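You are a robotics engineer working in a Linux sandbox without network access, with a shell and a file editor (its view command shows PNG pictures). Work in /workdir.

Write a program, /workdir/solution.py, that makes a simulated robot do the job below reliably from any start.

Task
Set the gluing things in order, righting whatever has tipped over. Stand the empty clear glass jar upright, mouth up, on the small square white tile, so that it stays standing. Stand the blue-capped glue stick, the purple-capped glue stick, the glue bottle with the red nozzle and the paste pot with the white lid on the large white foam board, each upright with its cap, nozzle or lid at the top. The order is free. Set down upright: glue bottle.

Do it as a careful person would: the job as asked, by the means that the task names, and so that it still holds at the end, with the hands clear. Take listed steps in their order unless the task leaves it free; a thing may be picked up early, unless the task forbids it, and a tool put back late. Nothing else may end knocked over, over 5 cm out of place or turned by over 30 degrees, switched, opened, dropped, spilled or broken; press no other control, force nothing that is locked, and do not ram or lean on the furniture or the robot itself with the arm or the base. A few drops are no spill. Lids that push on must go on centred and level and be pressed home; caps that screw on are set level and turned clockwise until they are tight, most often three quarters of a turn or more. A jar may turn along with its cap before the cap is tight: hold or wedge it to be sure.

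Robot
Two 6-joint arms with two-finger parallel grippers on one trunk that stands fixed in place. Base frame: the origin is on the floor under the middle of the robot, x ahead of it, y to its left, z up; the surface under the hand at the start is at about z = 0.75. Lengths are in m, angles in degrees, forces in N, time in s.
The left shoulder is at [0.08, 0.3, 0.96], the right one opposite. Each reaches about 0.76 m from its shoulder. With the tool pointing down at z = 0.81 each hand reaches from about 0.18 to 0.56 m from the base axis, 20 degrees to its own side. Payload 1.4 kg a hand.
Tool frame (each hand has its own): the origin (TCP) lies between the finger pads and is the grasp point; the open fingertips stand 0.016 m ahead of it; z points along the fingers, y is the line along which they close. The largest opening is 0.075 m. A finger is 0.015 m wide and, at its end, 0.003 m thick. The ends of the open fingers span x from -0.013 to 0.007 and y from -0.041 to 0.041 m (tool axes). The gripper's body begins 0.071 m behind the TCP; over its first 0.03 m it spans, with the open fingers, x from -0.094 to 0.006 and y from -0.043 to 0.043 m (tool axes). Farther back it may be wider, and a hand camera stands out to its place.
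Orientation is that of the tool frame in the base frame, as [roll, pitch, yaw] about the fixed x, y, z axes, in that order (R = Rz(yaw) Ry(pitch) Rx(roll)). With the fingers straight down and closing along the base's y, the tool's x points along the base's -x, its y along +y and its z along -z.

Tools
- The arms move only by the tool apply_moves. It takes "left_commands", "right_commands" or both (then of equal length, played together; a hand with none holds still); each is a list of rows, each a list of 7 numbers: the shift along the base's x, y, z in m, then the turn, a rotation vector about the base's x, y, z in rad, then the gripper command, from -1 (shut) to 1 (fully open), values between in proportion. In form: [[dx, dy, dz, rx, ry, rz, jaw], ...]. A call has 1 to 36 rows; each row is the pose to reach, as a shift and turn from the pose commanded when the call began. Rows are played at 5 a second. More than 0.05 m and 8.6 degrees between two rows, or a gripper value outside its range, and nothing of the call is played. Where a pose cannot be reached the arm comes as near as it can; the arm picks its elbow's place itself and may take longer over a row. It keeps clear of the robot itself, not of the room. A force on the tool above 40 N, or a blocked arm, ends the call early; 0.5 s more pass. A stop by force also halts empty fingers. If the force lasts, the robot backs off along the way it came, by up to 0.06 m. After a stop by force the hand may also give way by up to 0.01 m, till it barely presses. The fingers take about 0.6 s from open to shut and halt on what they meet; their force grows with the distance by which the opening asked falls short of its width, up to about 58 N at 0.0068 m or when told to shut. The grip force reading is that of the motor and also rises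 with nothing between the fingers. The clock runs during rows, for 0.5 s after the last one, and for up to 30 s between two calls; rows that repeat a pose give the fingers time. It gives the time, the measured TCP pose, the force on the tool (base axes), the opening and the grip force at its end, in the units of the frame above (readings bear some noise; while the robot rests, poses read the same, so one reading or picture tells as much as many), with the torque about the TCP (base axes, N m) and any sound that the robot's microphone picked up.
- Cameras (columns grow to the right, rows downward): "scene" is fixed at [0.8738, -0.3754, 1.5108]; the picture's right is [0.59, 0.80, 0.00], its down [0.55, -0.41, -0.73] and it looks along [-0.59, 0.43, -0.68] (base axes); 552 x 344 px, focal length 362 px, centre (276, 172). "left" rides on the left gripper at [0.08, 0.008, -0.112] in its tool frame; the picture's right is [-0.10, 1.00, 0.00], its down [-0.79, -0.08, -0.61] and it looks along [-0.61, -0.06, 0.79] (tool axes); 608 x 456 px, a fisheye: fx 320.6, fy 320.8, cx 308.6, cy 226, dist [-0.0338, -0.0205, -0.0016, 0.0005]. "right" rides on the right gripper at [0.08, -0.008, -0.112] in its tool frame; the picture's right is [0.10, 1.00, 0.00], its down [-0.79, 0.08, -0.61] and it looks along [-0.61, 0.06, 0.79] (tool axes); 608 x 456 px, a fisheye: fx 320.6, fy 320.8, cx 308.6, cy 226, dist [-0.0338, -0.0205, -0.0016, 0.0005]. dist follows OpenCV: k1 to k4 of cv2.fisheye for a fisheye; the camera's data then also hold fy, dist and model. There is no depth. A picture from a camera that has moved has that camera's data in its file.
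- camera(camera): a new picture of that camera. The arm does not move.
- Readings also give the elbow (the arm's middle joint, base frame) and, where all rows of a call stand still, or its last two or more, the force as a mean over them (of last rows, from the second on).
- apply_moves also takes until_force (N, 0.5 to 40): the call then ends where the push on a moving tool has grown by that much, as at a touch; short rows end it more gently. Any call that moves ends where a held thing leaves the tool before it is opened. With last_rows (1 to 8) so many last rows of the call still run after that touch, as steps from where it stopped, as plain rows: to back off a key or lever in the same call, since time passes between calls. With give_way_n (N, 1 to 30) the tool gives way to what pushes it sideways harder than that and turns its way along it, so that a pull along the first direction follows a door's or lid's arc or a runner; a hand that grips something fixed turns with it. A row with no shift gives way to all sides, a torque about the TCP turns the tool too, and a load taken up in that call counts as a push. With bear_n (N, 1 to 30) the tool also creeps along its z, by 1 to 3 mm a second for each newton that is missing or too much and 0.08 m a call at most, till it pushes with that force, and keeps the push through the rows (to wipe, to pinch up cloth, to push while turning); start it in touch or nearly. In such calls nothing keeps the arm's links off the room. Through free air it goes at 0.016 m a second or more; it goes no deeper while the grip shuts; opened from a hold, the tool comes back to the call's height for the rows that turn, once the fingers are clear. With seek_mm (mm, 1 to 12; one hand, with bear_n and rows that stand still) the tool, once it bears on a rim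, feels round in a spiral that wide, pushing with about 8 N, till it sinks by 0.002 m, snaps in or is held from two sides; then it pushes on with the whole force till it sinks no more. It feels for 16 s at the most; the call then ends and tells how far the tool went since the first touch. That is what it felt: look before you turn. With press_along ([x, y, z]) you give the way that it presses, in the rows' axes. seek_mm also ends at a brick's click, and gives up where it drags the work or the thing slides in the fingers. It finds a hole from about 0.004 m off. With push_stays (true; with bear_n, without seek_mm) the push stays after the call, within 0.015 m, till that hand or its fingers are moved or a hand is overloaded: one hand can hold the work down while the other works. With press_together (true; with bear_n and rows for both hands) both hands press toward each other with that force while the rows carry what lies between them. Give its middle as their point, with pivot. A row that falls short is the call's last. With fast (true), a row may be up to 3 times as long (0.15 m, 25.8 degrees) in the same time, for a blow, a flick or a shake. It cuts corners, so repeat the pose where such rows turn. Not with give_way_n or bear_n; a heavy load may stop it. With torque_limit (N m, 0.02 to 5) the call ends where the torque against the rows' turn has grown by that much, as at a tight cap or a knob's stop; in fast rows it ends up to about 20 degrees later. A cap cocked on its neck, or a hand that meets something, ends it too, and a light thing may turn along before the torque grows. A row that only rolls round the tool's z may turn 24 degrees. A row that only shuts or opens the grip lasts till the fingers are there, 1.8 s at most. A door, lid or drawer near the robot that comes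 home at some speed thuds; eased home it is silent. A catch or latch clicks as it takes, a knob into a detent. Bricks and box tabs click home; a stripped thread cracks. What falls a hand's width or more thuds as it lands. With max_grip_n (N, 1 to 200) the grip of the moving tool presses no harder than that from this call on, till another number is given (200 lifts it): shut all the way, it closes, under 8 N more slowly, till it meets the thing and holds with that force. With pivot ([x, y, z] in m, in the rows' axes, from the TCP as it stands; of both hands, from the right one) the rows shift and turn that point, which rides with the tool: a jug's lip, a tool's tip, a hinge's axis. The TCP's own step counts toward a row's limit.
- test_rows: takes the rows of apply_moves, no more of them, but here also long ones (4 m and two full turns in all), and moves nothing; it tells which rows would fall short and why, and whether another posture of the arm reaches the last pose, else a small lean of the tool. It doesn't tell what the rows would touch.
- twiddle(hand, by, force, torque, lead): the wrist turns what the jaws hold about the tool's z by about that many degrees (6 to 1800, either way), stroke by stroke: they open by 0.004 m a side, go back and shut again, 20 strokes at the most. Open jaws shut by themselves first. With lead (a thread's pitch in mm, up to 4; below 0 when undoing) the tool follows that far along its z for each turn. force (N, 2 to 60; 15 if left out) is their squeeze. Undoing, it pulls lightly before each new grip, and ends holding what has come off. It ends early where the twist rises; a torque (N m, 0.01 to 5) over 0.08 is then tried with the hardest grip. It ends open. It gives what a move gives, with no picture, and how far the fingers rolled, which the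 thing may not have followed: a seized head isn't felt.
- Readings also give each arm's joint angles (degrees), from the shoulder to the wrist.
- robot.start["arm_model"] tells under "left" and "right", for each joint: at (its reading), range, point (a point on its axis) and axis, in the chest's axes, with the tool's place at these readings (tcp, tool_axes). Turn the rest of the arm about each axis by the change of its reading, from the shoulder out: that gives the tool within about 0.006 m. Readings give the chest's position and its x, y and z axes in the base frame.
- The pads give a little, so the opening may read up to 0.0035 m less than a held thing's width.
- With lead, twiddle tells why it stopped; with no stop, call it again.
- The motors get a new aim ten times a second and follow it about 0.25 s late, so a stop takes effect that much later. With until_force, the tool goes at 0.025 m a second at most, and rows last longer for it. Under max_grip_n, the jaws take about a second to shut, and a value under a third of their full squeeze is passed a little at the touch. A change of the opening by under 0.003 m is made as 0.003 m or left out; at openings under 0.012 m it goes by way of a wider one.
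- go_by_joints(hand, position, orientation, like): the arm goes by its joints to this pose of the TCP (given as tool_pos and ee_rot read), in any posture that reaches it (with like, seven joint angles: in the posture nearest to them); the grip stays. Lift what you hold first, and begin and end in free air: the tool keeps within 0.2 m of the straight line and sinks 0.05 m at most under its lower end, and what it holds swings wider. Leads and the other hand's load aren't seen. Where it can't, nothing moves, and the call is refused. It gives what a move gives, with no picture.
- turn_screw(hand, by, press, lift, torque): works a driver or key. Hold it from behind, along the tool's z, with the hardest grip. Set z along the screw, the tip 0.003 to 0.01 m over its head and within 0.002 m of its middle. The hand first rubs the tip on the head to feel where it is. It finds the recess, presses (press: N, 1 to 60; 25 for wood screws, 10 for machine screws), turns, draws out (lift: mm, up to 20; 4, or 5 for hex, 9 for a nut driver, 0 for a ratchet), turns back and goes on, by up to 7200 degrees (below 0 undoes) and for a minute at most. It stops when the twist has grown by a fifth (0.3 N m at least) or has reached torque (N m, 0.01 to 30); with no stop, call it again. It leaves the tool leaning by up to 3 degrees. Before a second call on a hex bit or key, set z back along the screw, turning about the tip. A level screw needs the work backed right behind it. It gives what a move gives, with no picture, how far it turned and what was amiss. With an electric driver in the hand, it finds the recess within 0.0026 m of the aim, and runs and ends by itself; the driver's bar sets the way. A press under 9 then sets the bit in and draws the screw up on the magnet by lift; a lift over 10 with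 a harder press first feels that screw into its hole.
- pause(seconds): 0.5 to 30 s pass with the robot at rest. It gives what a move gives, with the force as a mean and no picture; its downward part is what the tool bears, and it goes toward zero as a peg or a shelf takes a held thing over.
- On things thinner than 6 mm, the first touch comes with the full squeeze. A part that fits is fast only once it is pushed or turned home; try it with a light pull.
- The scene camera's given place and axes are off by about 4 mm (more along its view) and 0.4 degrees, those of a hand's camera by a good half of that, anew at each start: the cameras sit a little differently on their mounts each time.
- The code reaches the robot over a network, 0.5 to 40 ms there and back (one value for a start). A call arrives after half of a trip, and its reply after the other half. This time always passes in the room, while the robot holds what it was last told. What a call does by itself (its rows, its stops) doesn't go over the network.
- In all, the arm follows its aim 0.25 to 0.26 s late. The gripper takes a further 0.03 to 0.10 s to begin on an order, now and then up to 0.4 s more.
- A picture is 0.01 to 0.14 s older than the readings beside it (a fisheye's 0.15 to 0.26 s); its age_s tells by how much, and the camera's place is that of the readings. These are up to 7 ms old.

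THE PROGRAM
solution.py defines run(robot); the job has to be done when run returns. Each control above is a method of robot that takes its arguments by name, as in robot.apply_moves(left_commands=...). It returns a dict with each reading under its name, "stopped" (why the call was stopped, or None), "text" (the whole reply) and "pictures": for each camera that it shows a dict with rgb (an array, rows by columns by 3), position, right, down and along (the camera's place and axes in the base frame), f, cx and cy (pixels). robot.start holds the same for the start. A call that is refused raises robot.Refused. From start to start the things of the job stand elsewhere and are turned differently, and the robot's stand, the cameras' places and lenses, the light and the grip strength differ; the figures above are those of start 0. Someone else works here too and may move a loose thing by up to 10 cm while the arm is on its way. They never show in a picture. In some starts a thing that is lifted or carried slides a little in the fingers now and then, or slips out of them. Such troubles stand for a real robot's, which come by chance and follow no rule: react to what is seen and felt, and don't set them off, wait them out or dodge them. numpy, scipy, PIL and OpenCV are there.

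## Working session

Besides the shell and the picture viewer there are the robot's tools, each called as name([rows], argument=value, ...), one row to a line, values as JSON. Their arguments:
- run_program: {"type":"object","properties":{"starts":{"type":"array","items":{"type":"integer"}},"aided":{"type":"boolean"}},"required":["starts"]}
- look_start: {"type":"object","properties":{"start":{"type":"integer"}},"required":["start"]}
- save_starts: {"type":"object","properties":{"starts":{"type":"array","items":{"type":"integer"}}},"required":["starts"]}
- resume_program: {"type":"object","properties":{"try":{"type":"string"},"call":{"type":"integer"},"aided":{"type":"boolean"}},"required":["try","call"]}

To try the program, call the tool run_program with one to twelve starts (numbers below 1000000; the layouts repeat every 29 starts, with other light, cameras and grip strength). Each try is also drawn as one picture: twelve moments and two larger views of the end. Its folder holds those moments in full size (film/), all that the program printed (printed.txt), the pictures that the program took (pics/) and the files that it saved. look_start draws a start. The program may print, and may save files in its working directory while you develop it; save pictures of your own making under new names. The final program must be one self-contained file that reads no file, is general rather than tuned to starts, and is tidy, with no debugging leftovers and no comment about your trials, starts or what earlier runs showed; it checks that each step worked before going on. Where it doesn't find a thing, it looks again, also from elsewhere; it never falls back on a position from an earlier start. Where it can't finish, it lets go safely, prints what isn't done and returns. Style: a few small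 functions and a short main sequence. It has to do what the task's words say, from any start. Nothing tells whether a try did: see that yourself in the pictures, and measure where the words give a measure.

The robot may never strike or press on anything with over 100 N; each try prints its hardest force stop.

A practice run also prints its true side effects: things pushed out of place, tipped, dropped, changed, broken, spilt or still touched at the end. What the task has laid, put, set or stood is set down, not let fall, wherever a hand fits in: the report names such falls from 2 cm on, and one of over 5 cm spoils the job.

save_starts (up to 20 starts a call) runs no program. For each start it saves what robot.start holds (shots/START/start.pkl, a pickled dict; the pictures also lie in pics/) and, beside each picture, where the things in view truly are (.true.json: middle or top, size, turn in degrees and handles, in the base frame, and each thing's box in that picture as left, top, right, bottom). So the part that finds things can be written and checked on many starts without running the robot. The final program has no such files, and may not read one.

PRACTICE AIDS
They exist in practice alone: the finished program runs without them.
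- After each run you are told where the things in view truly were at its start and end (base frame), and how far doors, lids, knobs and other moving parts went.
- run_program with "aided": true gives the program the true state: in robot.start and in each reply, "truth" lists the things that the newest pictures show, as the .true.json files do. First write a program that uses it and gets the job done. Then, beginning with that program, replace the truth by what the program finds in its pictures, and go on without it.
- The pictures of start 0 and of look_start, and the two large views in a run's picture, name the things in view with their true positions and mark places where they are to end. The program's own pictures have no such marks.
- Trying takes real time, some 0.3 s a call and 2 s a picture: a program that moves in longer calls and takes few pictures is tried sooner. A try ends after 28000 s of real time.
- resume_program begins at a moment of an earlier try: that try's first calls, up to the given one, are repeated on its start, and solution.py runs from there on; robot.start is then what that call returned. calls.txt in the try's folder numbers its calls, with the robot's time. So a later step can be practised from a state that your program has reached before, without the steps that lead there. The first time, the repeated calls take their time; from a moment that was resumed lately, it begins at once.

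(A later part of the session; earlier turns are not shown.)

```bash
cd /workdir/dev && cat p2_vision.py p4_find.py
```

```text
# ---------------------------------------------------------------- pictures

COLOURS = ("solid", "glass", "print", "white", "lid", "red", "purple", "blue", "green", "detail")
HUES = {"red": -1, "purple": 60, "blue": 133, "green": -142}
FIXED = 1e-5
PLACE_SPREAD = [0.1, 0.1, FIXED, 0.3, FIXED, FIXED]     # a thing at rest is free only in x, y and heading
EDGE = 1.5          # pixels on either side of an edge at which colours are compared


def ramp(value, low, high):
    return ((value - low) / (high - low)).clip(0, 1)


def shade_on_sheets(foreign, tones):
    """How much darker pixels are than the large, evenly coloured patch that they lie in; NaN outside such patches."""
    slopes = np.hypot(*np.gradient(cv2.GaussianBlur(tones[..., :2], (0, 0), 1.5), axis=(0, 1))).sum(2)
    patches = ndimage.label(foreign & (slopes < 0.03) & (tones[..., 2] > -0.7))[0]
    shade = np.full(foreign.shape, np.nan)
    for patch in np.flatnonzero(np.bincount(patches.ravel())[1:] > 1500) + 1:
        light = tones[patches == patch, 2]
        shade[patches == patch] = np.percentile(light, 65) - light
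    return shade


def colour_maps(rgb, table_pixels):
    """For each of COLOURS, how much each pixel looks like it. The table's wood sets the balance."""
    logs = np.log(cv2.GaussianBlur(rgb.astype(np.float32), (0, 0), 0.8) + 4)
    tones = np.dstack([logs[..., 0] - logs[..., 1], logs[..., 2] - logs[..., 1], logs[..., 1]])
    wood = tones[table_pixels]
    warmth = wood[:, 0] - wood[:, 1]
    wood = wood[(warmth > 0.2) & (warmth < 0.6) & (wood[:, 2] > 4.2)]
    tones -= np.median(wood, 0)
    red, blue, light = np.moveaxis(tones, -1, 0)
    pale, green = (blue - red) / 0.45, -(red + 0.8 * blue)
    chroma = np.hypot(red + 0.21, blue - 0.24)
    hue = np.arctan2(blue - 0.24, red + 0.21)
    not_wood = np.maximum(ramp(pale, 0.1, 0.9), ramp(abs(green), 0.12, 0.4))
    maps = {"white": ramp(pale.clip(0, 1) + 1.5 * light.clip(-0.3, 0.5), 0, 1.6) * ramp(chroma, 0.6, 0.35),
            "solid": not_wood * (0.7 + 0.6 * ramp(light, 0.45, -0.25)),
            "glass": green.clip(-0.03, 0.1) / 0.07 - light.clip(-0.5, 0.4),
            "detail": np.tanh((logs - cv2.GaussianBlur(logs, (0, 0), 3)).mean(2) / 0.03)}
    maps["lid"] = maps["white"] * (1 + 0.25 * maps["detail"])
    maps["print"] = maps["solid"] * cv2.GaussianBlur(abs(maps["detail"]), (0, 0), 2)
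    foreign = (abs(green - 0.04) > 0.16) | (abs(pale - 0.3) > 1.1) | (light < -1.1)
    foreign = cv2.dilate(cv2.medianBlur(foreign.astype(np.uint8), 3), np.ones((5, 5))) > 0
    maps["glass"][foreign] = 6 * shade_on_sheets(foreign, tones)[foreign].clip(-0.07, 0.25)
    for name, angle in HUES.items():
        tinted = ramp(abs(wrap(hue - angle * DEG)), 38 * DEG, 20 * DEG) * ramp(chroma, 0.15, 0.65)
        maps[name] = cv2.dilate(tinted, cv2.getStructuringElement(cv2.MORPH_CROSS, (3, 3)))
    return np.stack([maps[name] for name in COLOURS]).astype(np.float16)


class View:
    """A picture, from an arm's camera or (arm None) from the scene camera."""

    def __init__(self, picture, arm, arms):
        self.arm, self.dist = arm, picture.get("dist")
        self.focal = np.array([picture["f"], picture.get("fy", picture["f"])])
        self.centre = np.array([picture["cx"], picture["cy"]])
        axes = Rotation.from_matrix(np.array([picture[k] for k in ("right", "down", "along")]).T)
        self.given = self.eye, self.axes = np.array(picture["position"]), axes.as_matrix()
        self.tool = arm.tool if arm else None
        self.brightness = cv2.GaussianBlur(picture["rgb"].max(2), (0, 0), 0.7)
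        self.robot = self.robot_mask(picture["rgb"].shape[:2], arms)
        spots = self.project(grid(np.arange(0.25, 0.8, 0.01), np.arange(-0.6, 0.6, 0.01), [TABLE]))
        spots = spots[((spots > 0) & (spots < self.robot.shape[::-1])).all(1)].astype(int)
        self.maps = colour_maps(picture["rgb"], (spots[:, 1], spots[:, 0]))
        self.place(np.zeros(6))

    def robot_mask(self, size, arms):
        """The pixels that show the robot itself or lie outside a fisheye's circle."""
        mask = np.zeros(size, np.uint8)
        if self.arm:
            mask[np.hypot(*(np.indices(size)[::-1] - self.centre[:, None, None])) > 308] = 1
            edge = np.array([[7, 0, 17], [7, 4, 17], [-13, 0, 17], [7, 25, -45], [7, 25, -71], [7, 0, -71],
                             [-35, 0, -20], [-97, 0, -47]]) / 1000 + [0, self.arm.opening / 2, 0]
            palm = grid([-0.097, 0.007], [-0.05, 0, 0.05], [-0.052, -0.1])
            for piece in (edge, edge * [1, -1, 1], palm):
                corners = self.project(self.tool[0] + piece @ self.tool[1].T).astype(np.int32)
                cv2.fillConvexPoly(mask, cv2.convexHull(corners), 1)
            return cv2.dilate(mask, np.ones((11, 11)))
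        for arm in arms:
            centres, radii = arm_balls(arm.sign, arm.pose)
            sizes = (radii + 0.01) * self.focal[0] / np.linalg.norm(centres - self.eye, axis=1)
            for (u, v), size in zip(self.project(centres).astype(int).tolist(), sizes):
                cv2.circle(mask, (u, v), int(size), 1, -1)
        return mask

    def place(self, error):
        """Put the camera where it truly was, given the arm's errors and its own shift and turn."""
        self.error, (eye, axes) = error, self.given
        if self.arm:
            tcp, tool_axes = self.arm.corrected(*self.tool)
            eye, axes = tcp + tool_axes @ self.arm.camera, tool_axes @ self.tool[1].T @ axes
            self.slopes = pivot_slopes(self.arm.sign, *self.tool, eye + self.arm.datum)
            self.slopes[:3] -= pivot_slopes(self.arm.sign, *self.arm.rest, self.arm.rest[0])[:3]
        self.eye, self.axes = changed((eye, axes), error)

    def project(self, points):
        local = (points - self.eye) @ self.axes
        if self.dist is None:
            return local[..., :2] / local[..., 2:].clip(0.01) * self.focal + self.centre
        off_axis = np.hypot(local[..., 0], local[..., 1]) + 1e-9
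        angle = np.arctan2(off_axis, local[..., 2]).clip(0, 1.4)
        bent = angle * np.polyval([*self.dist[::-1], 1], angle ** 2)
        return local[..., :2] * (bent / off_axis)[..., None] * self.focal + self.centre

    def covering(self, things, but=None):
        """This view, from now on without the pixels that show the robot, the supports' edges or these things.

        Where the thing left out stands before another, its own colours still count.
        """
        masks = np.zeros((2,) + self.robot.shape, np.uint8)
        for name in sorted(things, key=lambda name: (name in SUPPORTS, -np.linalg.norm(middle(things[name]) - self.eye))):
            for part in SHAPES[name] if name != "jar" else ():
                hull = cv2.convexHull(self.project(to_world(things[name], rims(part))).round().astype(np.int32))
                for mask in masks if name != but else masks[:name not in SUPPORTS]:
                    cv2.polylines(mask, [hull], True, int(name != but), 16 if name == but else 6)
                    if name not in SUPPORTS:
                        cv2.fillConvexPoly(mask, hull, int(name != but))
        self.blind = np.where(masks | self.robot, np.float32("nan"), np.float32(0))
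        return self

    def sample(self, colour, points):
        """A colour map's values at points in space; NaN where the picture doesn't show them."""
        pixels = self.project(points)
        values = self.maps[COLOURS.index(colour)] + self.blind[int(colour in ("solid", "glass", "print"))]
        return ndimage.map_coordinates(values, [pixels[..., 1], pixels[..., 0]], order=1, cval=np.nan)

    def shows(self, colour, points):
        return np.isfinite(self.sample("solid" if colour == "glass" else colour, points))


def outline(part, poses, eye, count=48):
    """A part's outline seen from the eye: points, outward directions, and the length each stands for.

    Hidden points, and those of a flat top that is turned from the light, have length 0.
    The inner half of a glass's mouth has a negative one.
    """
    count *= 2 if part.power > 9 else 1
    angles = (np.arange(count) + 0.5) * 2 * np.pi / count
    foot, head = ring(part, 0, angles), ring(part, 1, angles)
    along = (ring(part, 0, angles + 1e-3) - foot) * 2e3 * np.pi / count
    axes = frame(poses)
    eye = np.einsum("nji,nj->ni", axes, eye - poses[:, :3])[:, None]
    facing = dot(eye - foot, np.cross(along, head - foot + 1e-6 * UP)) > 0
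    points, tangents, lengths = [], [], []
    skip = 2 if part.foot > 0.02 else 4
    for end, rim in enumerate((foot, head)):
        if part.rims[end]:
            shown = 1.0 * (facing != ((eye[..., 2] > part.high) if end else (eye[..., 2] < part.low)))
            if end and part.colour == "glass":
                shown = 2 * shown - 1
            if part.low == part.high:
                shown *= (eye[..., 2] > part.high) & is_upright(poses)[:, None]
            points.append(rim[::skip] + 0 * eye)
            tangents.append(along[::skip] * skip + 0 * eye)
            lengths.append(shown[:, ::skip])
    turning = np.diff(facing.astype(int), prepend=facing[:, -1:])
    steps = int(np.ceil((part.high - part.low) * count / 0.3))
    for k in (turning.argmax(1), turning.argmin(1)) if steps else ():
        side = (head - foot)[k][:, None]
        points.append(foot[k][:, None] + (np.arange(steps)[:, None] + 0.5) / steps * side)
        tangents.append(np.repeat(side / steps, steps, 1))
        lengths.append(np.repeat(turning.any(1, keepdims=True), steps, 1))
    points, tangents, lengths = (np.concatenate(v, 1) for v in (points, tangents, lengths))
    outward = np.cross(tangents, unit(points - eye))
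    lengths = lengths * np.linalg.norm(outward, axis=-1)
    outward = unit(outward) * np.sign(dot(outward, points - (part.low + part.high) / 2 * UP))[..., None]
    return to_world(poses, points), outward @ axes.swapaxes(1, 2), lengths


def find_edges(view, name, pose, reach):
    """Search `reach` pixels across a thing's outline for its edges.

    Each row tells that a point of the thing (3 numbers) should lie in a plane through the
    camera (its normal in the camera's axes, 3 numbers), with what weight, and its part's number.
    """
    offsets = np.arange(-reach - EDGE, reach + EDGE + 0.1, 0.5)
    span, rows = int(4 * EDGE), []
    for number, part in enumerate(SHAPES[name]):
        points, outward, lengths = (v[0] for v in outline(part, pose[None], view.eye))
        pixel = np.linalg.norm(points - view.eye, axis=1, keepdims=True) / view.focal[0]
        across = view.sample(part.colour, points[:, None] + (outward * pixel)[:, None] * offsets[:, None])
        contrast = np.nan_to_num(across[:, :-span] - across[:, span:]) * np.sign(lengths)[:, None]
        at = offsets[:-span] + EDGE
        best = (contrast * (1 - 0.3 * (at / reach) ** 2)).argmax(1)
        strength = contrast[np.arange(len(best)), best]
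        peak = (contrast - 0.6 * strength[:, None]).clip(0) * (abs(at - at[best, None]) <= 2)
        miss = (peak @ at / (peak.sum(1) + 1e-9))[:, None]
        weights = ramp(strength, 0.05, 0.4) * np.sqrt((abs(lengths) / pixel[:, 0] / 4).clip(0, 1))
        weights *= np.isfinite(across[:, len(offsets) // 2]) * (0.5 if part.colour == "solid" else 1)
        normals = (outward - unit(points - view.eye) * miss / view.focal[0]) @ view.axes
        rows.append(np.c_[(points - pose[:3]) @ frame(pose), normals, weights, 0 * weights + number][weights > 0])
    return np.vstack(rows)


def edge_equations(view, edges, pose, reach, swell=np.zeros(4)):
    """Weighted rows: how each edge's miss changes with the camera's shift and turn (6 numbers), the
    thing's pose (6) and its parts' swell (4), and the miss itself in pixels. Stray edges count little."""
    points = to_world(pose, edges[:, :3])
    rays = points - view.eye
    push = edges[:, 3:6] @ view.axes.T * view.focal[0] / np.linalg.norm(rays, axis=1, keepdims=True)
    part = edges[:, 7:] == np.arange(4)
    miss, lever = dot(push, rays) + part @ swell, np.cross(points - pose[:3], push)
    hinges = np.c_[UP, frame(pose)[:, 1], [np.cos(pose[3]), np.sin(pose[3]), 0]]
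    rows = np.c_[-push, np.cross(push, rays), push, lever @ hinges, part, miss]
    return rows * (edges[:, 6] / np.hypot(1, miss / max(reach / 5, 0.8)))[:, None]


def newton_step(slopes, misses, strayed, spread):
    """The change that best cuts the misses and keeps the unknowns within their spread."""
    return -np.linalg.solve(slopes.T @ slopes + np.diag(spread ** -2.0), slopes.T @ misses + strayed / spread ** 2)


def camera_shift(views):
    """How far a hand's camera sits off its given place, from where its views show the open fingertips."""
    view, brightness = views[0], np.percentile([view.brightness for view in views], 75, axis=0)
    tcp, axes = view.arm.corrected(*view.tool)
    expected, tips = view.project(tcp + FINGERTIPS @ axes.T), []
    for left, top in expected.round().astype(int) - 16:
        window = brightness[top:top + 33, left:left + 33]
        dark = window <= np.percentile(window, [5, 70]).mean()
        dark[-1] = True
        pieces = cv2.connectedComponents(dark.astype(np.uint8))[1]
        rows, columns = np.nonzero(pieces == pieces[-1, 0])
        tips.append([left + columns[rows <= rows.min() + 3].mean(), top + rows.min()])
    slopes = [(view.project(tcp + (FINGERTIPS - step) @ axes.T) - expected).ravel() for step in np.eye(3) / 1000]
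    return newton_step(1000 * np.transpose(slopes), (expected - tips).ravel(), np.zeros(3), np.full(3, 0.003))


def calibrate(views, arms, things, reaches, doubt=1.0):
    """Fit the arms' offsets (to `doubt` times their spread), each view's own small error and the things' poses."""
    own = [[0.001] * 3 + [0.2 * DEG] * 3 if view.arm else [0.005] * 3 + [0.4 * DEG] * 3 for view in views]
    spread = np.concatenate([doubt * OFFSET_SPREAD] * 2 + own + [PLACE_SPREAD] * len(things))
    first_thing = 16 + 6 * len(views)
    x = np.concatenate([arm.offsets for arm in arms] + [view.error for view in views] + list(things.values()))
    expected = np.r_[x[:16] * (doubt < 1), np.zeros(6 * len(views)), x[first_thing:]]
    for view in views:
        view.place(view.error)
    for reach in reaches:
        found = [(i, k, name, find_edges(view.covering(things, but=name), name, things[name], reach))
                 for i, view in enumerate(views) for k, name in enumerate(things)]
        for _ in range(4):
            slopes, misses = [], []
            for i, k, name, edges in found:
                rows = 0.5 * edge_equations(views[i], edges, things[name], reach)
                slope = np.zeros((len(rows), len(x)))
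                slope[:, 16 + 6 * i:][:, :6] = rows[:, :6]
                slope[:, first_thing + 6 * k:][:, :6] = rows[:, 6:12]
                if views[i].arm:
                    slope[:, 8 * arms.index(views[i].arm):][:, :8] = rows[:, :6] @ views[i].slopes
                slopes.append(slope)
                misses.append(rows[:, -1])
            x = x + newton_step(np.vstack(slopes), np.concatenate(misses), x - expected, spread)
            for arm, offsets in zip(arms, x[:16].reshape(2, 8)):
                arm.adjust(offsets)
            for view, error in zip(views, x[16:first_thing].reshape(-1, 6)):
                view.place(error)
            things.update(zip(things, x[first_thing:].reshape(-1, 6)))


# ---------------------------------------------------------------- finding things

def stripe(views, name, poses):
    """For each pose, how much darker than its borders the views show the near side of a thing's stripe."""
    around = ring(SHAPES[name][-1], 0, np.linspace(0, 2 * np.pi, 12, endpoint=False)) * [1, 1, 0]
    rings = np.stack([to_world(poses, around + (STRIPES[name] + z) * UP) for z in (-0.008, 0, 0.008)])
    outward, total, shown = unit(around) @ frame(poses).swapaxes(1, 2), 0, 0.5
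    for view in views:
        below, on, above = view.sample("detail", rings)
        contrast = (below + above) / 4 - on / 2
        weights = dot(unit(view.eye - rings[1]), outward).clip(0) ** 2 * np.isfinite(contrast)
        total, shown = total + dot(np.nan_to_num(contrast), weights), shown + weights.sum(-1)
    return total / shown


def likeness(views, name, poses, blur=0.0, unseen=0.0):
    """For each pose, the share of a thing's outline that the views show, if its edges may lie `blur` off.

    What is hidden is left out, or else counts as much as `unseen`.
    """
    totals, shown = {}, {}
    for view in views:
        for part in SHAPES[name]:
            points, outward, lengths = outline(part, poses, view.eye, 16 if blur else 48)
            pixel = np.linalg.norm(points - view.eye, axis=-1) / view.focal[0]
            step = outward * np.minimum(blur + 2.5 * pixel, 0.9 * part.foot)[..., None]
            inside, outside = view.sample(part.colour, np.stack([points - step, points + step]))
            contrast = np.nan_to_num(((inside - outside) * np.sign(lengths) / 0.3).clip(-1, 1), nan=unseen)
            weights = abs(lengths) / pixel * (unseen > 0 or view.shows(part.colour, points))
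            totals[part.colour] = totals.get(part.colour, 0) + dot(contrast, weights)
            shown[part.colour] = shown.get(part.colour, 0) + weights.sum(-1)
    if "lid" in totals:     # where its top doesn't show, the pot's sides have to tell
        totals["lid"] += 14 * totals["solid"] / (shown["solid"] + 20)
    scores = [totals[colour] / (shown[colour] + 20) for colour in totals]
    return (2 * scores[0] + scores[-1]) / 3 + (0.3 * stripe(views, name, poses) if name in STRIPES else 0)


def refit(views, name, guess, reaches=(8, 4, 2), spread=PLACE_SPREAD):
    """Fit a pose to the edges near it; `spread` tells how far each of its numbers may be off.

    Each part may swell or shrink by a pixel or two, as blurred edges do.
    """
    x = expected = np.r_[guess, np.zeros(4)]
    for reach in reaches:
        found = [(view, find_edges(view, name, x[:6], reach)) for view in views]
        for _ in range(4):
            rows = np.vstack([edge_equations(view, edges, x[:6], reach, x[6:]) for view, edges in found])
            x = x + newton_step(rows[:, 6:-1], rows[:, -1], x - expected, np.r_[spread, np.ones(4)])
    return x[:6]


def mouth_evidence(views, pose):
    """How much more glass the views show through the foot of a lying jar than through its mouth."""
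    disc, evidence = grid([-1, 0, 1], [-2, -1, 0, 1, 2], 0) * [0.014, 0.009, 0], 0
    for view in views:
        ends = view.sample("glass", np.stack([to_world(shifted(pose, z), disc) for z in (0, length_of("jar"))]))
        shown = np.isfinite(ends).mean(1).min()
        if shown:
            aslant = abs(np.sin(2 * np.arccos(unit(pose[:3] - view.eye) @ frame(pose)[:, 2])))
            evidence += shown * aslant * np.subtract(*np.nanmedian(ends, 1))
    return evidence


def right_way_round(views, name, pose):
    """A pose, turned end for end if a lying jar's mouth or a standing pot's neck is not where it should be."""
    evidence = 0
    if name == "jar" and is_lying(pose):
        evidence = mouth_evidence(views, pose)
    elif name == "paste pot" and is_upright(pose):
        evidence = stripe(views, name, shifted(pose, 0.002)[None])[0]
    trace("mouth", evidence)
    if evidence > -0.1:
        return pose
    return np.r_[shifted(pose, length_of(name))[:4], wrap(pose[4] + np.pi), pose[5]]


def features(name, pose, eye):
    """Points at which a thing keeps its looks whatever lies behind it: its near side or, of glass, the outline."""
    points, angles = [], np.linspace(0, 2 * np.pi, 48, endpoint=False)
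    for part in SHAPES[name]:
        if part.colour == "glass":
            edge, outward, lengths = outline(part, pose[None], eye, 128)
            points += [(edge + outward * offset)[lengths != 0] for offset in np.linspace(-0.004, 0.003, 10)]
        else:
            rings = np.linspace(ring(part, 0, angles), ring(part, 1, angles), int((part.high - part.low) * 500) + 1)
            points.append(to_world(pose, rings[dot((eye - pose[:3]) @ frame(pose) - rings, rings * [1, 1, 0]) > 0]))
    return np.vstack(points)


def slide(name, pose, before, after, favour):
    """How far a held thing, at a pose in one view, has sunk in the fingers by the next, and how well that fits.

    That it has stayed in place counts more by `favour`.
    """
    points, drops = features(name, pose, before.eye), np.arange(36) / 1000
    then = before.covering({}).sample("detail", points)
    points = after.eye + (points[np.isfinite(then)] - before.eye) @ before.axes @ after.axes.T
    now = after.covering({}).sample("detail", points - drops[:, None, None] * UP)
    match = unit(np.nan_to_num(now)) @ unit(then[np.isfinite(then)]) + favour * (drops == 0)
    trace("slide", name, drops[match.argmax()] * 1e3, match.max(), match[0] - favour, match[5:].max())
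    return drops[match.argmax()], match.max()


def within_reach(points):
    return (points[..., 0] > 0.15) & (np.hypot(points[..., 0] - 0.06, abs(points[..., 1]) - 0.3) < 0.71)


def candidates(world, views, name, centre, radius, lying):
    """Poses round a centre that put a thing's most telling part where its colour shows."""
    part = SHAPES[name][-1]._replace(colour="print") if name == "paste pot" else SHAPES[name][0]
    step, halfway = np.clip(0.3 * part.foot, 0.005, 0.02), (part.low + part.high) / 2
    offsets = np.arange(-radius, radius, step)
    places = grid(centre[0] + offsets, centre[1] + offsets, TABLE)
    places = places[(np.linalg.norm(places[:, :2] - centre[:2], axis=1) < radius) & within_reach(places)]
    if name not in SUPPORTS:
        places[:, 2] = world.floor(places)
    elif name == "tile" and "board" in world.things:
        places = places[world.depth_on("board", places) < -0.02]
    places[:, 2] += lying_height(name) if lying else halfway
    around = grid([-1, 0, 1], [-1, 0, 1], 0) * 0.4 * part.foot
    colour = np.array([view.sample(part.colour, places[:, None] + around) for view in views])
    colour = np.nansum(colour, (0, 2)) / (np.isfinite(colour).sum((0, 2)) + 4)
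    turns = 360 if lying else {"board": 180, "bottle": 180, "tile": 90}.get(name, 1)
    places = places[np.argsort(-colour)[:150 if part.colour in HUES else 1000 if turns > 1 else 3000]]
    return shifted(poses_at(places, np.arange(0, turns, 15) * DEG, lying * np.pi / 2), -halfway), step


def search(world, views, name, near, favour):
    """The pose, upright or lying, in which the views show a thing best, and its likeness.

    A known pose counts more by `favour`. With `near`, only its surroundings are searched.
    """
    views = [view.covering(world.things, but=name) for view in views]
    centre, radius = (middle(world.things[name]), 0.22) if near else (np.array([0.4, 0.0]), 0.6)
    found = [refit(views, name, world.things[name], (14, 7, 3))] if name in world.things else []
    for lying in (0,) if name in SUPPORTS else (0, 1):
        poses, step = candidates(world, views, name, centre, radius, lying)
        scores = np.concatenate([likeness(views, name, some, 0.7 * step) for some in batches(poses)])
        for _ in range(4):
            best = poses[scores.argmax()]
            found.append(refit(views, name, best))
            apart = np.linalg.norm(to_world(poses, skin(name)[::16]) - to_world(best, skin(name)[::16]), axis=-1)
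            scores[apart.max(-1) < 0.03] = -np.inf
    found = np.array(found)
    inside_another = world.distances(to_world(found, skin(name)), name).min(-1) < -0.012
    scores = likeness(views, name, found) - 0.25 * inside_another
    scores[0] += favour * (name in world.things)
    trace("search", name, near, scores.argmax(), found[scores.argmax()], scores)
    return found[scores.argmax()], scores.max()


def map_table(world, views):
    """Mark where the views show bare wood or a support; anything else may be clutter."""
    points = np.dstack([CELLS, np.full(CELLS.shape[:2], TABLE)])
    clutter = np.array([view.covering({}).sample("solid", points) for view in views])
    world.bare |= (clutter < 0.4).sum(0) > 0.3 * np.isfinite(clutter).sum(0)
    for name, pose in world.things.items():
        outside = -world.depth_on(name, points) if name in SUPPORTS else distance_to(name, pose, points) - 0.025
        world.bare |= outside < 0.015
    clear = cv2.erode(world.bare.astype(np.uint8), np.ones((3, 3)))
    world.relief = np.where(clear, world.floor(points), TABLE + 0.025)
```

```bash
cd /workdir && cat runs/025_start72/pics/008_scene.json; echo; cat runs/025_start72/pics/014_left.json; echo; cat runs/025_start72/pics/000_left.json; echo; cat dev/lay.py | head -40; cat dev/tracer.py dev/tail.py; python - <<'E'
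import cv2,glob,os,numpy as np
fs=sorted(glob.glob('/workdir/runs/025_start72/pics/*.png'),key=lambda f:int(os.path.basename(f).split('_')[0]))[3:15]
imgs=[cv2.imread(f) for f in fs]
imgs=[cv2.copyMakeBorder(i,0,456-i.shape[0],0,608-i.shape[1],0) for i in imgs]
im=np.vstack([np.hstack(imgs[i:i+4]) for i in range(0,12,4)])
cv2.imwrite('/workdir/view/s72.png',cv2.resize(im,None,fx=.7,fy=.7,interpolation=cv2.INTER_AREA))
E
```

```text
{"position": [1.0179, 0.533, 1.3926], "right": [-0.4577, 0.8891, 0.0], "down": [0.4839, 0.2491, -0.8389], "along": [-0.7459, -0.384, -0.5442], "f": 472.6, "cx": 276.0, "cy": 172.0, "age_s": 0.093}
{"position": [0.2217, 0.0188, 1.0847], "right": [0.9954, -0.0775, 0.0563], "down": [-0.0809, -0.3666, 0.9269], "along": [-0.0512, -0.9271, -0.3712], "f": 320.6, "cx": 308.6, "cy": 226.0, "fy": 320.8, "dist": [-0.0338, -0.0205, -0.0016, 0.0005], "model": "fisheye", "age_s": 0.163}
{"position": [0.2309, 0.5602, 0.9999], "right": [0.0963, 0.9952, 0.0155], "down": [0.7857, -0.0856, 0.6127], "along": [0.6111, -0.0469, -0.7901], "f": 320.6, "cx": 308.6, "cy": 226.0, "fy": 320.8, "dist": [-0.0338, -0.0205, -0.0016, 0.0005], "model": "fisheye", "age_s": 0.163}
from common import *
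def poses(T):
    """truth list -> my names -> pose"""
    out={}; sticks=[]
    for t in T:
        if t['name']=='foam base board' and 'top' in t: t=dict(t,centre=t['top'])
        if 'centre' not in t: continue
        n=t['name']; c=np.array(t['centre'])
        if n=='foam base board': out['board']=np.r_[c[:2],0.75,np.radians(t['yaw']+90),0]
        if n=='drip tile': out['tile']=np.r_[c[:2],0.75,np.radians(t['yaw']),0]
        if n=='white glue bottle': out['bottle']=np.r_[c[:2],0.75,np.radians(t['yaw']+90),0]
        if n in('paste pot','paint pot'): out[n]=np.r_[c[:2],0.75,0,0]
        if n=='rinsing jar':
            h=np.radians(t['yaw']+90); out['jar']=np.r_[c[0]-0.044*np.cos(h),c[1]-0.044*np.sin(h),0.783,h,np.pi/2]
    b=out.get('board')
    if b is not None:
        R=np.array([[np.cos(b[3]),-np.sin(b[3])],[np.sin(b[3]),np.cos(b[3])]])
        out['blue stick']=np.r_[b[:2]+R@[0.15,-0.04],0.75,0,0]; out['purple stick']=np.r_[b[:2]+R@[0.17,0.05],0.75,0,0]
        out.setdefault('paste pot',np.r_[b[:2]+R@[0.01,0.2],0.75,0,0]); out.setdefault('paint pot',np.r_[b[:2]+R@[0.05,0.42],0.75,0,0])
    return {k:np.r_[v,0] for k,v in out.items()}
if __name__=='__main__':
    for s in range(29):
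        T=truth(s); P=poses(T)
        tl=[(t['name'],t['tilt']) for t in T if t.get('tilt',0)>5]
        print(s,' '.join('%s(%.2f,%.2f,%d)'%(k[:6],v[0],v[1],np.degrees(v[3])) for k,v in sorted(P.items()) if k in('board','tile','bottle','jar')),[x for x in tl if 'jar' not in x[0] and 'pencil' not in x[0]][:3])


TRACE = []
def trace(*a):
    def f(v):
        if isinstance(v, np.ndarray) and v.shape == (6,): return '(%.4f %.4f %.4f h%.1f t%.1f l%.0f)' % (*v[:3], *(v[3:] / DEG))
        if isinstance(v, np.ndarray): return np.array2string(v, precision=2, suppress_small=True)
        return '%.4g' % v if isinstance(v, float) else str(v)
    TRACE.append(' '.join(map(f, a)))
    TRACE_TO(TRACE[-1])
TRACE_TO = print


# ================= development only
import pickle, time, traceback
class Recorder:
    def __init__(self, robot):
        self._r, self.start, self.Refused = robot, robot.start, robot.Refused
        self.log = [('start', {}, self.strip(robot.start))]
        self.truth = robot.start.get('truth')
    def strip(self, r):
        r = dict(r)
        r['pictures'] = {c: {k: v for k, v in p.items() if k != 'rgb'} for c, p in (r.get('pictures') or {}).items()}
        return r
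    def __getattr__(self, name):
        def call(**kw):
            r = getattr(self._r, name)(**kw)
            self.log.append((name, kw, self.strip(r)))
            if r.get('stopped'): trace('STOP', r['stopped'])
            return r
        return call
    def save(self):
        pickle.dump(self.log, open('log.pkl', 'wb'))
_run = run
def run(robot):
    global TRACE_TO
    robot = Recorder(robot)
    out = open('trace.txt', 'w', buffering=1)
    TRACE_TO = lambda s: out.write('%d %s\n' % (len(robot.log) - 1, s))
    try:
        _run(robot)
    except Exception:
        print(traceback.format_exc()[-400:])
    finally:
        import resource; trace('RSS', resource.getrusage(0).ru_maxrss // 1000, 'cpu', int(time.process_time()))
        robot.save(); out.close()
```

View /workdir/view/s72.png

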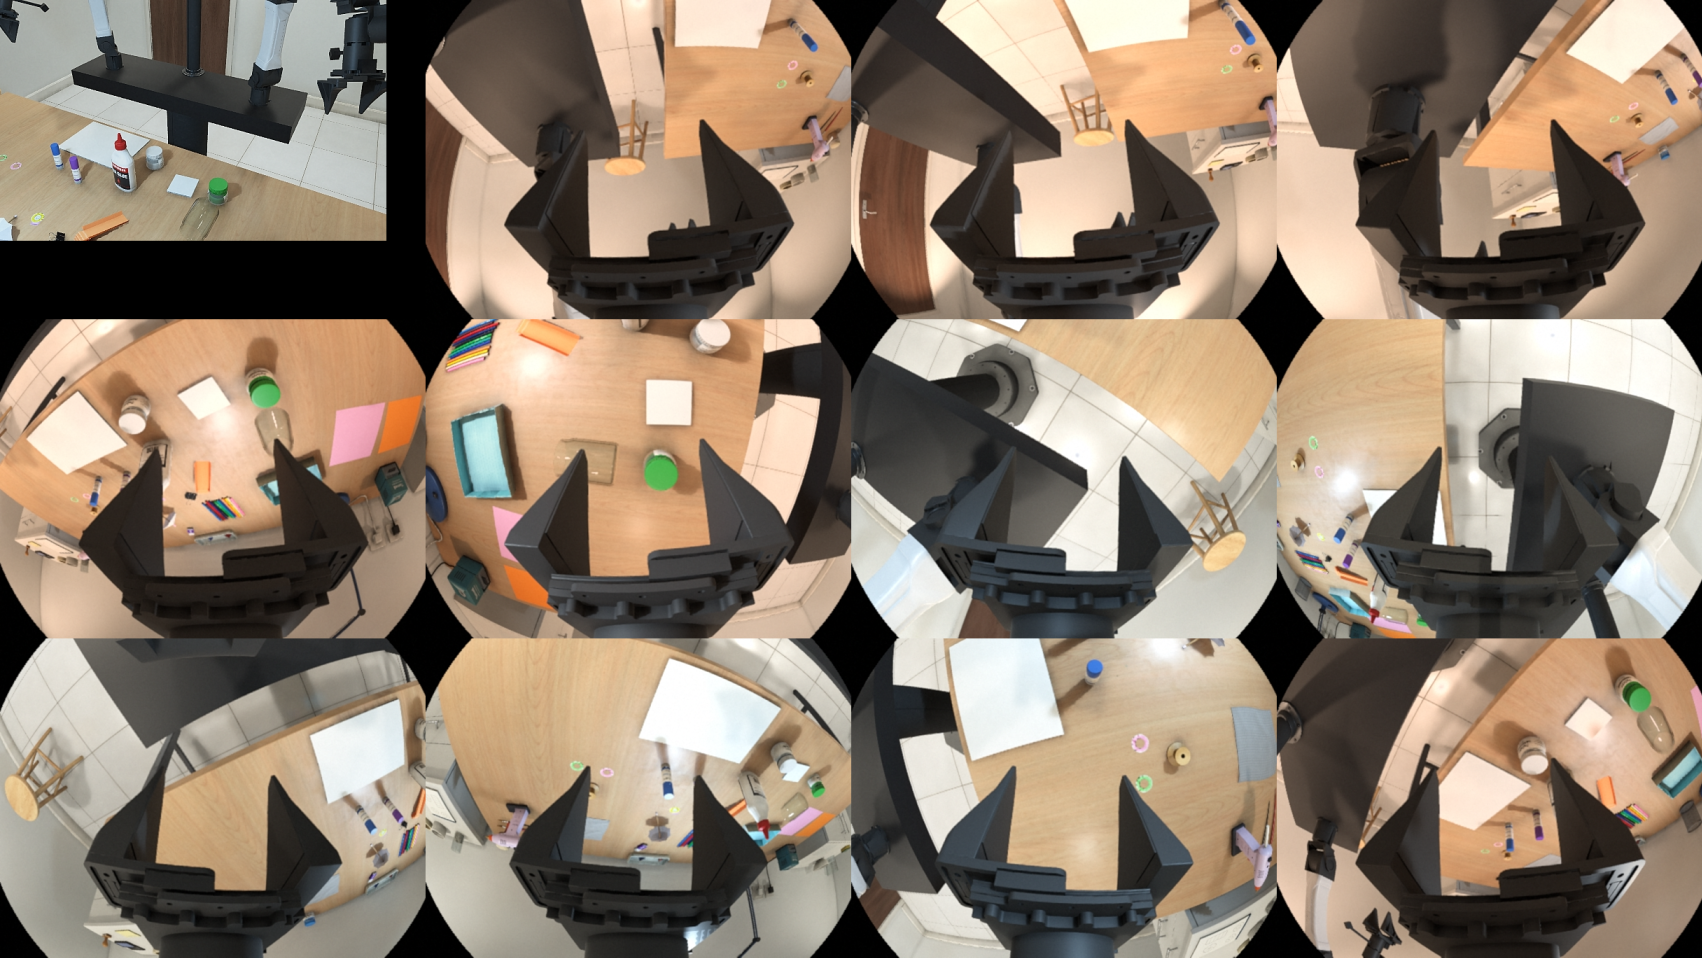

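```bash
cd /workdir/dev && cat common.py && cat p3_plan.py | sed -n 1,140p; ls /workdir/shots | wc -l; ls /workdir/shots | tr '\n' ' '
```

```text
import json, pickle, numpy as np, cv2, glob, os
def load(s): return pickle.load(open(f'/workdir/shots/{s}/start.pkl','rb'))
def truth(s):
    out=[];seen=set()
    for c in ('scene','left','right'):
        d=json.load(open(f'/workdir/shots/{s}/pics/000_{c}.true.json'))
        for t in d['things']:
            k=(t['name'],tuple(t.get('centre',t.get('top',[]))))
            if k in seen: continue
            seen.add(k); out.append(t)
    return out
from scipy.spatial.transform import Rotation as Rot
class Cam:
    def __init__(s,p):
        s.rgb=p['rgb']; s.c=np.array(p['position'],float); s.R=Rot.from_matrix(np.array([p['right'],p['down'],p['along']]).T).as_matrix()
        s.f=np.array([p['f'],p.get('fy',p['f'])]); s.pp=np.array([p['cx'],p['cy']]); s.k=p.get('dist')
    def project(s,P,R=None,c=None):
        R=s.R if R is None else R; c=s.c if c is None else c
        X=(np.asarray(P)-c)@R
        if s.k is None: return X[...,:2]/X[...,2:]*s.f+s.pp
        r=np.hypot(X[...,0],X[...,1])+1e-12; t=np.arctan2(r,X[...,2]); t2=t*t
        td=t*(1+t2*(s.k[0]+t2*(s.k[1]+t2*(s.k[2]+t2*s.k[3]))))
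        return X[...,:2]*(td/r)[...,None]*s.f+s.pp
def rect(c,sx,sy,yaw,z,n=12):
    a=np.radians(yaw);u=np.array([np.cos(a),np.sin(a)]);v=np.array([-u[1],u[0]])
    C=[np.array(c[:2])+i*sx/2*u+j*sy/2*v for i,j in((1,1),(1,-1),(-1,-1),(-1,1),(1,1))]
    P=np.vstack([np.linspace(C[i],C[i+1],n) for i in range(4)]); return np.c_[P,np.full(len(P),z)]
def circ(c,r,z,n=24):
    a=np.linspace(0,2*np.pi,n); return np.c_[c[0]+r*np.cos(a),c[1]+r*np.sin(a),np.full(n,z)]
def curves(T):
    out=[]
    for t in T:
        if 'centre' not in t: continue
        n=t['name'];c=t['centre']
        if n in('foam base board','drip tile'): out.append(rect(c,t['size'][0],t['size'][1],t['yaw'],t['foot_top_z'][1]))
        if n=='glue stick': out+= [circ(c,0.01,0.75),circ(c,0.0105,0.833)]
        if n in('paste pot','paint pot'): out+= [circ(c,0.026,0.75),circ(c,0.024,0.803)]
    return out
# ---------------------------------------------------------------- planning

CELL = 0.01
CORNER = np.array([-0.1, -0.9])
CELLS = CORNER + CELL * grid(np.arange(120), np.arange(180)).reshape(120, 180, 2)
HOVER = 0.075       # how far the hand stands back from a thing before and after holding it
LIFT = 0.04         # how high a thing is carried
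BLOCKED = 1000      # costs from here on mean that a pose can't be had


class World:
    """What is known of the table: the things' poses, and how high it is elsewhere."""

    def __init__(self):
        self.things = {}
        self.bare = np.zeros(CELLS.shape[:2], bool)
        self.relief = np.full(CELLS.shape[:2], 0.93)

    def height(self, points):
        cell = np.round((points[..., :2] - CORNER) / CELL).astype(int).clip(0, np.array(self.relief.shape) - 1)
        return self.relief[cell[..., 0], cell[..., 1]]

    def depth_on(self, support, points):
        """How far inside a support's edge points lie."""
        part, pose = SHAPES[support][0], self.things[support]
        local = (points[..., :2] - pose[:2]) @ frame(pose)[:2, :2]
        return (part.foot * np.array([part.flat, 1]) - abs(local)).min(-1)

    def floor(self, points):
        """The height of the table or support under points."""
        level = np.full(points.shape[:-1], TABLE)
        for support in SUPPORTS:
            if support in self.things:
                level[self.depth_on(support, points) > 0] = TABLE + SHAPES[support][0].high
        return level

    def at_rest(self, name, pose):
        """About where a thing comes to rest that is let go at a pose: on an end or on its side, whichever is nearer."""
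        rest = np.r_[pose[:4], np.round(pose[4] / (np.pi / 2)) * np.pi / 2, 0]
        return shifted(rest, up=self.floor(pose[:3]) - to_world(rest, skin(name))[:, 2].min())

    def distances(self, points, ignore):
        """Signed distances from points to the nearest thing."""
        nearest = np.ones(points.shape[:-1])
        for name, pose in self.things.items():
            if name not in (ignore, *SUPPORTS):
                nearest = np.minimum(nearest, distance_to(name, pose, points))
        return nearest

    def gaps(self, points, radii, ignore=None):
        """Free space from balls to the ground, the robot's trunk and the things."""
        x, y, z = np.moveaxis(points, -1, 0)
        beam, pole = np.hypot((x - 0.16).clip(0), (z - 0.865).clip(0)), np.hypot(x + 0.065, y) - 0.05
        return np.min([z - self.height(points) + 0.005, beam, pole, self.distances(points, ignore)], axis=0) - radii


def awkwardness(gap, slack=1.0):
    """The cost of a pose with this much free space and this far from the joints' limits."""
    lack = (0.005 - gap).clip(0) / 0.02 + np.maximum(5 * DEG - slack, 0) / (20 * DEG)
    cost = 6 * np.exp(-gap.clip(0) / 0.01) + 2 * np.exp(-np.maximum(slack, 0) / (12 * DEG))
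    return cost + BLOCKED * ((lack > 0) + lack)


def pose_cost(world, arm, poses, load=None):
    """Awkwardness of poses of a hand that is empty, or takes, holds or leaves a load."""
    width, costs = JOBS[load].upright[0].width if load else WIDEST, []
    for some in batches(poses.reshape(-1, 6)):
        slack = linkage(arm.sign, some[:, :3] + arm.datum, frame(some), arm.offsets)[2]
        gap = np.zeros_like(slack)
        gap[slack > 0] = world.gaps(*arm_balls(arm.sign, some[slack > 0], width), load).min(-1)
        costs.append(awkwardness(gap, slack))
    return np.concatenate(costs).reshape(poses.shape[:-1])


def route(world, arm, goal, load=None):
    """Poses along a short, roomy curve to a goal. The hand's load, if any, stays low and over free ground."""
    held = load and (to_world(world.things[load], skin(load)) - arm.pose[:3]) @ frame(arm.pose)

    def costs(poses):
        cost = 1 + pose_cost(world, arm, poses, load)
        if load:
            points = to_world(poses, held)
            cost += awkwardness(world.gaps(points, 0, load).min(-1))
            cost += 100 * abs(points[..., 2].min(-1) - TABLE - LIFT) + 5 * (world.height(points) > TABLE + 0.01).any(-1)
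        return cost

    u = np.linspace(0, 1, 40)[:, None]
    bezier = np.array([1, 3, 3, 1]) * u ** np.arange(4) * (1 - u) ** np.arange(3, -1, -1)
    spread = np.array([0.1, 0.1, 0.03, 0.4, 0.05, 0.05] if load else [0.1, 0.1, 0.12, 0.5, 0.4, 0.1])
    best = np.linspace(arm.pose, goal, 4)
    allowed = max(BLOCKED, 1.05 * costs(best[[0, 3]]).max())
    for attempt in range(25):
        knots = np.repeat(best[None], 40, 0)
        noise = RNG.normal(size=(39, 2, 6)) + RNG.normal(size=(39, 1, 6))
        knots[1:, 1:3] += RNG.random((39, 1, 1)) ** 2 * spread * noise
        knots[1:, 1:3, 2] = np.maximum(knots[1:, 1:3, 2], best[[0, 3], 2].min())
        ways = bezier @ knots
        cost = costs(ways[:, 1:])
        choice = (cost * (stride(np.diff(ways, axis=1)) + 0.001)).sum(-1).argmin()
        best = knots[choice]
        if attempt >= 4 and cost[choice].max() < allowed:
            return ways[choice]
        if attempt == 10:
            spread[2] = 0.12
    raise Trouble("found no clear way")


def travel(world, arm, goal):
    """Take an empty hand to a pose, if need be by way of one from which it can turn freely."""
    try:
        arm.follow(route(world, arm, goal), 0.15)
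    except Trouble:
        for pose in np.array([0.4, 0.25 * arm.sign, 1.0, 0, 155 * DEG, 0]), goal:
            arm.follow(route(world, arm, pose), 0.15)


TILTS = np.arange(0, 360, 5) * DEG      # the hand's tilt against that of the thing it holds
HEADINGS = np.arange(-165, 166, 15) * DEG


def alike(name, pose):
    """The poses, alike to the eye, in which a hand of the same heading and lean can hold a thing."""
    if not is_lying(pose) and name != "bottle":
        return poses_at(pose[:3], HEADINGS, pose[4])
    leans = 0.0 if name == "bottle" else np.arange(-40, 41, 5) * DEG
    return np.vstack([poses_at(pose[:3], wrap(pose[3] + half * np.pi), pose[4] * (-1) ** half, leans)
                      for half in (0, 1)])


def hand_for(poses, tilt, grip):
    """The hand's poses for holding a thing at poses."""
    hand = shifted(poses, grip.height)
    hand[..., 4] = (hand[..., 4] + tilt) % (2 * np.pi)
    return shifted(hand, -grip.depth)


def hold_costs(world, arms, name, poses, grip):
    """Cost of taking or leaving a thing at each of the poses, by arm and tilt: [pose, arm, tilt]."""
    hands = hand_for(np.repeat(poses[:, None], len(TILTS), 1), TILTS, grip)
    pitch = np.pi - hands[..., 4]
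40
0 1 10 11 12 13 14 15 16 17 18 19 2 20 21 22 23 24 25 26 27 28 29 3 30 31 32 33 34 35 36 37 38 39 4 5 6 7 8 9 
```

```bash
cd /workdir/dev && sed -n 140,270p p3_plan.py
```

```text
    pitch = np.pi - hands[..., 4]
    fits = (pitch > -45 * DEG) & (pitch < 75 * DEG) & (abs(hands[..., 3]) < 170 * DEG)
    palm = to_world(hand_for(np.zeros((len(TILTS), 6)), TILTS, grip), PALM[:, :3])
    fits &= (distance_to(name, np.zeros(6), palm) - PALM[:, 3]).min(-1) > 0.004
    costs = np.full((len(poses), len(arms), len(TILTS)), np.inf)
    for i, arm in enumerate(arms):
        stages = np.stack([shifted(hands[fits], *step) for step in [(0, LIFT), *grid(np.linspace(0, -HOVER, 4), 0)]])
        cost = pose_cost(world, arm, stages, name)
        cost = cost.max(0) + 0.5 * cost.mean(0)
        costs[:, i][fits] = cost + 0.8 * (pitch[fits] - 20 * DEG) ** 2
    return costs


def roominess_cost(world, name, poses):
    """Cost of the room that a thing itself has at poses."""
    points = to_world(poses, skin(name))
    points[..., 2] = points[..., 2].clip(TABLE + 0.02)
    gap = world.gaps(points, 0, name).min(-1)
    return awkwardness(gap - 0.004)


def goal_poses(world, name):
    """Upright poses on a thing's support, and their costs: least near its own spot, with room and a free way in."""
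    job = JOBS[name]
    support, part = world.things[job.support].copy(), SHAPES[job.support][0]
    support[3] = wrap(2 * support[3]) / 2
    spots = np.zeros((1, 2))
    if job.support == "board":
        spots = np.vstack([job.spot, grid([-0.04, 0, 0.04], np.linspace(-0.075, 0.075, 5))])
    places = to_world(support, np.c_[spots, np.full(len(spots), part.high)])
    ways_in = LIFT * UP + np.linspace(places, places + 0.12 * unit(world.things[name][:3] - places), 8)
    barred = world.distances(ways_in, name).min(0) < SHAPES[name][-1].foot
    poses, costs = poses_at(places, HEADINGS), 15 * np.linalg.norm(spots - job.spot, axis=1) + 2 * barred
    return poses, np.repeat(costs, len(HEADINGS)) + roominess_cost(world, name, poses)


def resting_poses(world, name):
    """Poses on the bare table, clear of everything, in which a thing can wait for a new grip."""
    pose = world.things[name]
    places = grid(np.arange(0.25, 0.6, 0.03), np.arange(-0.6, 0.6, 0.03), TABLE, HEADINGS[::2], 0, 0)
    if not is_upright(pose):
        places[:, 2] += lying_height(name)
        places = shifted(np.vstack([places + [0, 0, 0, 0, turn, 0] for turn in (np.pi / 2, -np.pi / 2)]), -0.04)
    away = np.linalg.norm(places[:, :2] - pose[:2], axis=1)
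    points = to_world(places, skin(name) * [1.8, 1.8, 1])
    bare = (world.height(points) < TABLE + 0.001).all(-1) & (away < 0.4)
    places, away = places[bare], away[bare]
    surroundings = world.height(shifted(places, 0.044)[:, None, :3] + grid(*[np.linspace(-0.1, 0.1, 7)] * 2, 0))
    return places, 4 * away + 10 * (surroundings > TABLE + 0.01).mean(-1) + roominess_cost(world, name, places)


Plan = namedtuple("Plan", "cost name arm grip tilt source target final")


def plan_move(world, arms, name, away_from=None):
    """The best way to take a thing to its goal or, where one grip can't do that, part of the way.

    With `away_from`, the thing is only set aside, to make room at that other thing.
    """
    source = alike(name, world.things[name])
    grips = JOBS[name].lying if is_lying(source[0]) else JOBS[name].upright
    goals, goal_cost = goal_poses(world, name)
    leave = hold_costs(world, arms, name, goals, grips[0]) + goal_cost[:, None, None]

    def best(grip, targets, costs, final):
        take = hold_costs(world, arms, name, source, grip)
        total = take.min(0) + costs + 3 * grips.index(grip)
        target, arm, tilt = np.unravel_index(total.argmin(), total.shape)
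        start = (take[:, arm, tilt] + 0.3 * abs(source[:, 3] - targets[target, 3])).argmin()
        pose = np.r_[source[start, :4], targets[target, 4] + wrap(source[start, 4] - targets[target, 4]), source[start, 5]]
        return Plan(total.min(), name, arms[arm], grip, TILTS[tilt], pose, targets[target], final)

    plans = [best(grips[0], goals, leave + (np.inf if away_from else 0), True)]
    if plans[0].cost > 12:
        rests, rest_cost = resting_poses(world, name)
        if away_from:
            rest_cost += BLOCKED * (np.linalg.norm(rests[:, :3] - middle(world.things[away_from]), axis=1) < 0.2)
        at_rest = hold_costs(world, arms, name, rests, grips[0])
        rest_cost += 4 + (at_rest + leave.min(0)).min((1, 2))
        fair = rest_cost < BLOCKED
        rests, rest_cost = rests[fair], rest_cost[fair]
        for grip in grips:
            if len(rests) and plans[-1].cost > 12:
                costs = at_rest[fair] if grip is grips[0] else hold_costs(world, arms, name, rests, grip)
                plans.append(best(grip, rests, costs + rest_cost[:, None, None], False))
    return min(plans, key=lambda plan: plan.cost)


def moves(world, arms, names):
    """Plans for these things in turn, each followed by plans that set aside the finished things close to it."""
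    for name in names:
        yield plan_move(world, arms, name)
        apart = {other: distance_to(other, world.things[other], middle(world.things[name]))
                 for other in JOBS if other in world.things and other not in names}
        for other in sorted(apart, key=apart.get):
            if apart[other] < 0.11:
                yield plan_move(world, arms, other, away_from=name)


def next_move(world, arms, names):
    """The first of the moves for these things that a hand can make, or else the least cramped one."""
    cramped = []
    for plan in moves(world, arms, names):
        if plan.cost < BLOCKED:
            return plan
        cramped.append(plan)
    return min(cramped, key=lambda plan: plan.cost)


def lookouts(world, arm, point, count):
    """Up to `count` unlike hand poses from which the camera sees a point clear of the fingers."""
    choices = grid([0.25, 0.3, 0.36, 0.44, 0.52], HEADINGS, np.pi - np.arange(-20, 41, 10) * DEG)
    poses = np.c_[np.tile(point, (len(choices), 1)), choices[:, 1:], np.zeros(len(choices))]
    sight = choices[:, :1] * [-np.sin(20 * DEG), 0, np.cos(20 * DEG)] + CAMERA
    poses[:, :3] = to_world(poses, -sight[:, None])[:, 0]
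    cost, chosen = pose_cost(world, arm, shifted(poses, up=-0.015)) + 5 * choices[:, 0], []
    cost += pose_cost(world, arm, poses) + 0.5 * abs(poses[:, 4] - np.pi)
    while len(chosen) < count and cost.min() < BLOCKED:
        chosen.append(poses[cost.argmin()])
        apart = np.linalg.norm((poses - chosen[-1]) * [6, 6, 6, 1, 1.5, 0], axis=1)
        cost = cost + 4 * np.exp(-apart ** 2)
    return chosen
```

save_starts(starts=[72])

```text
shots/72: start.pkl, pics/000_scene.true.json, pics/000_right.true.json, pics/000_left.true.json
```

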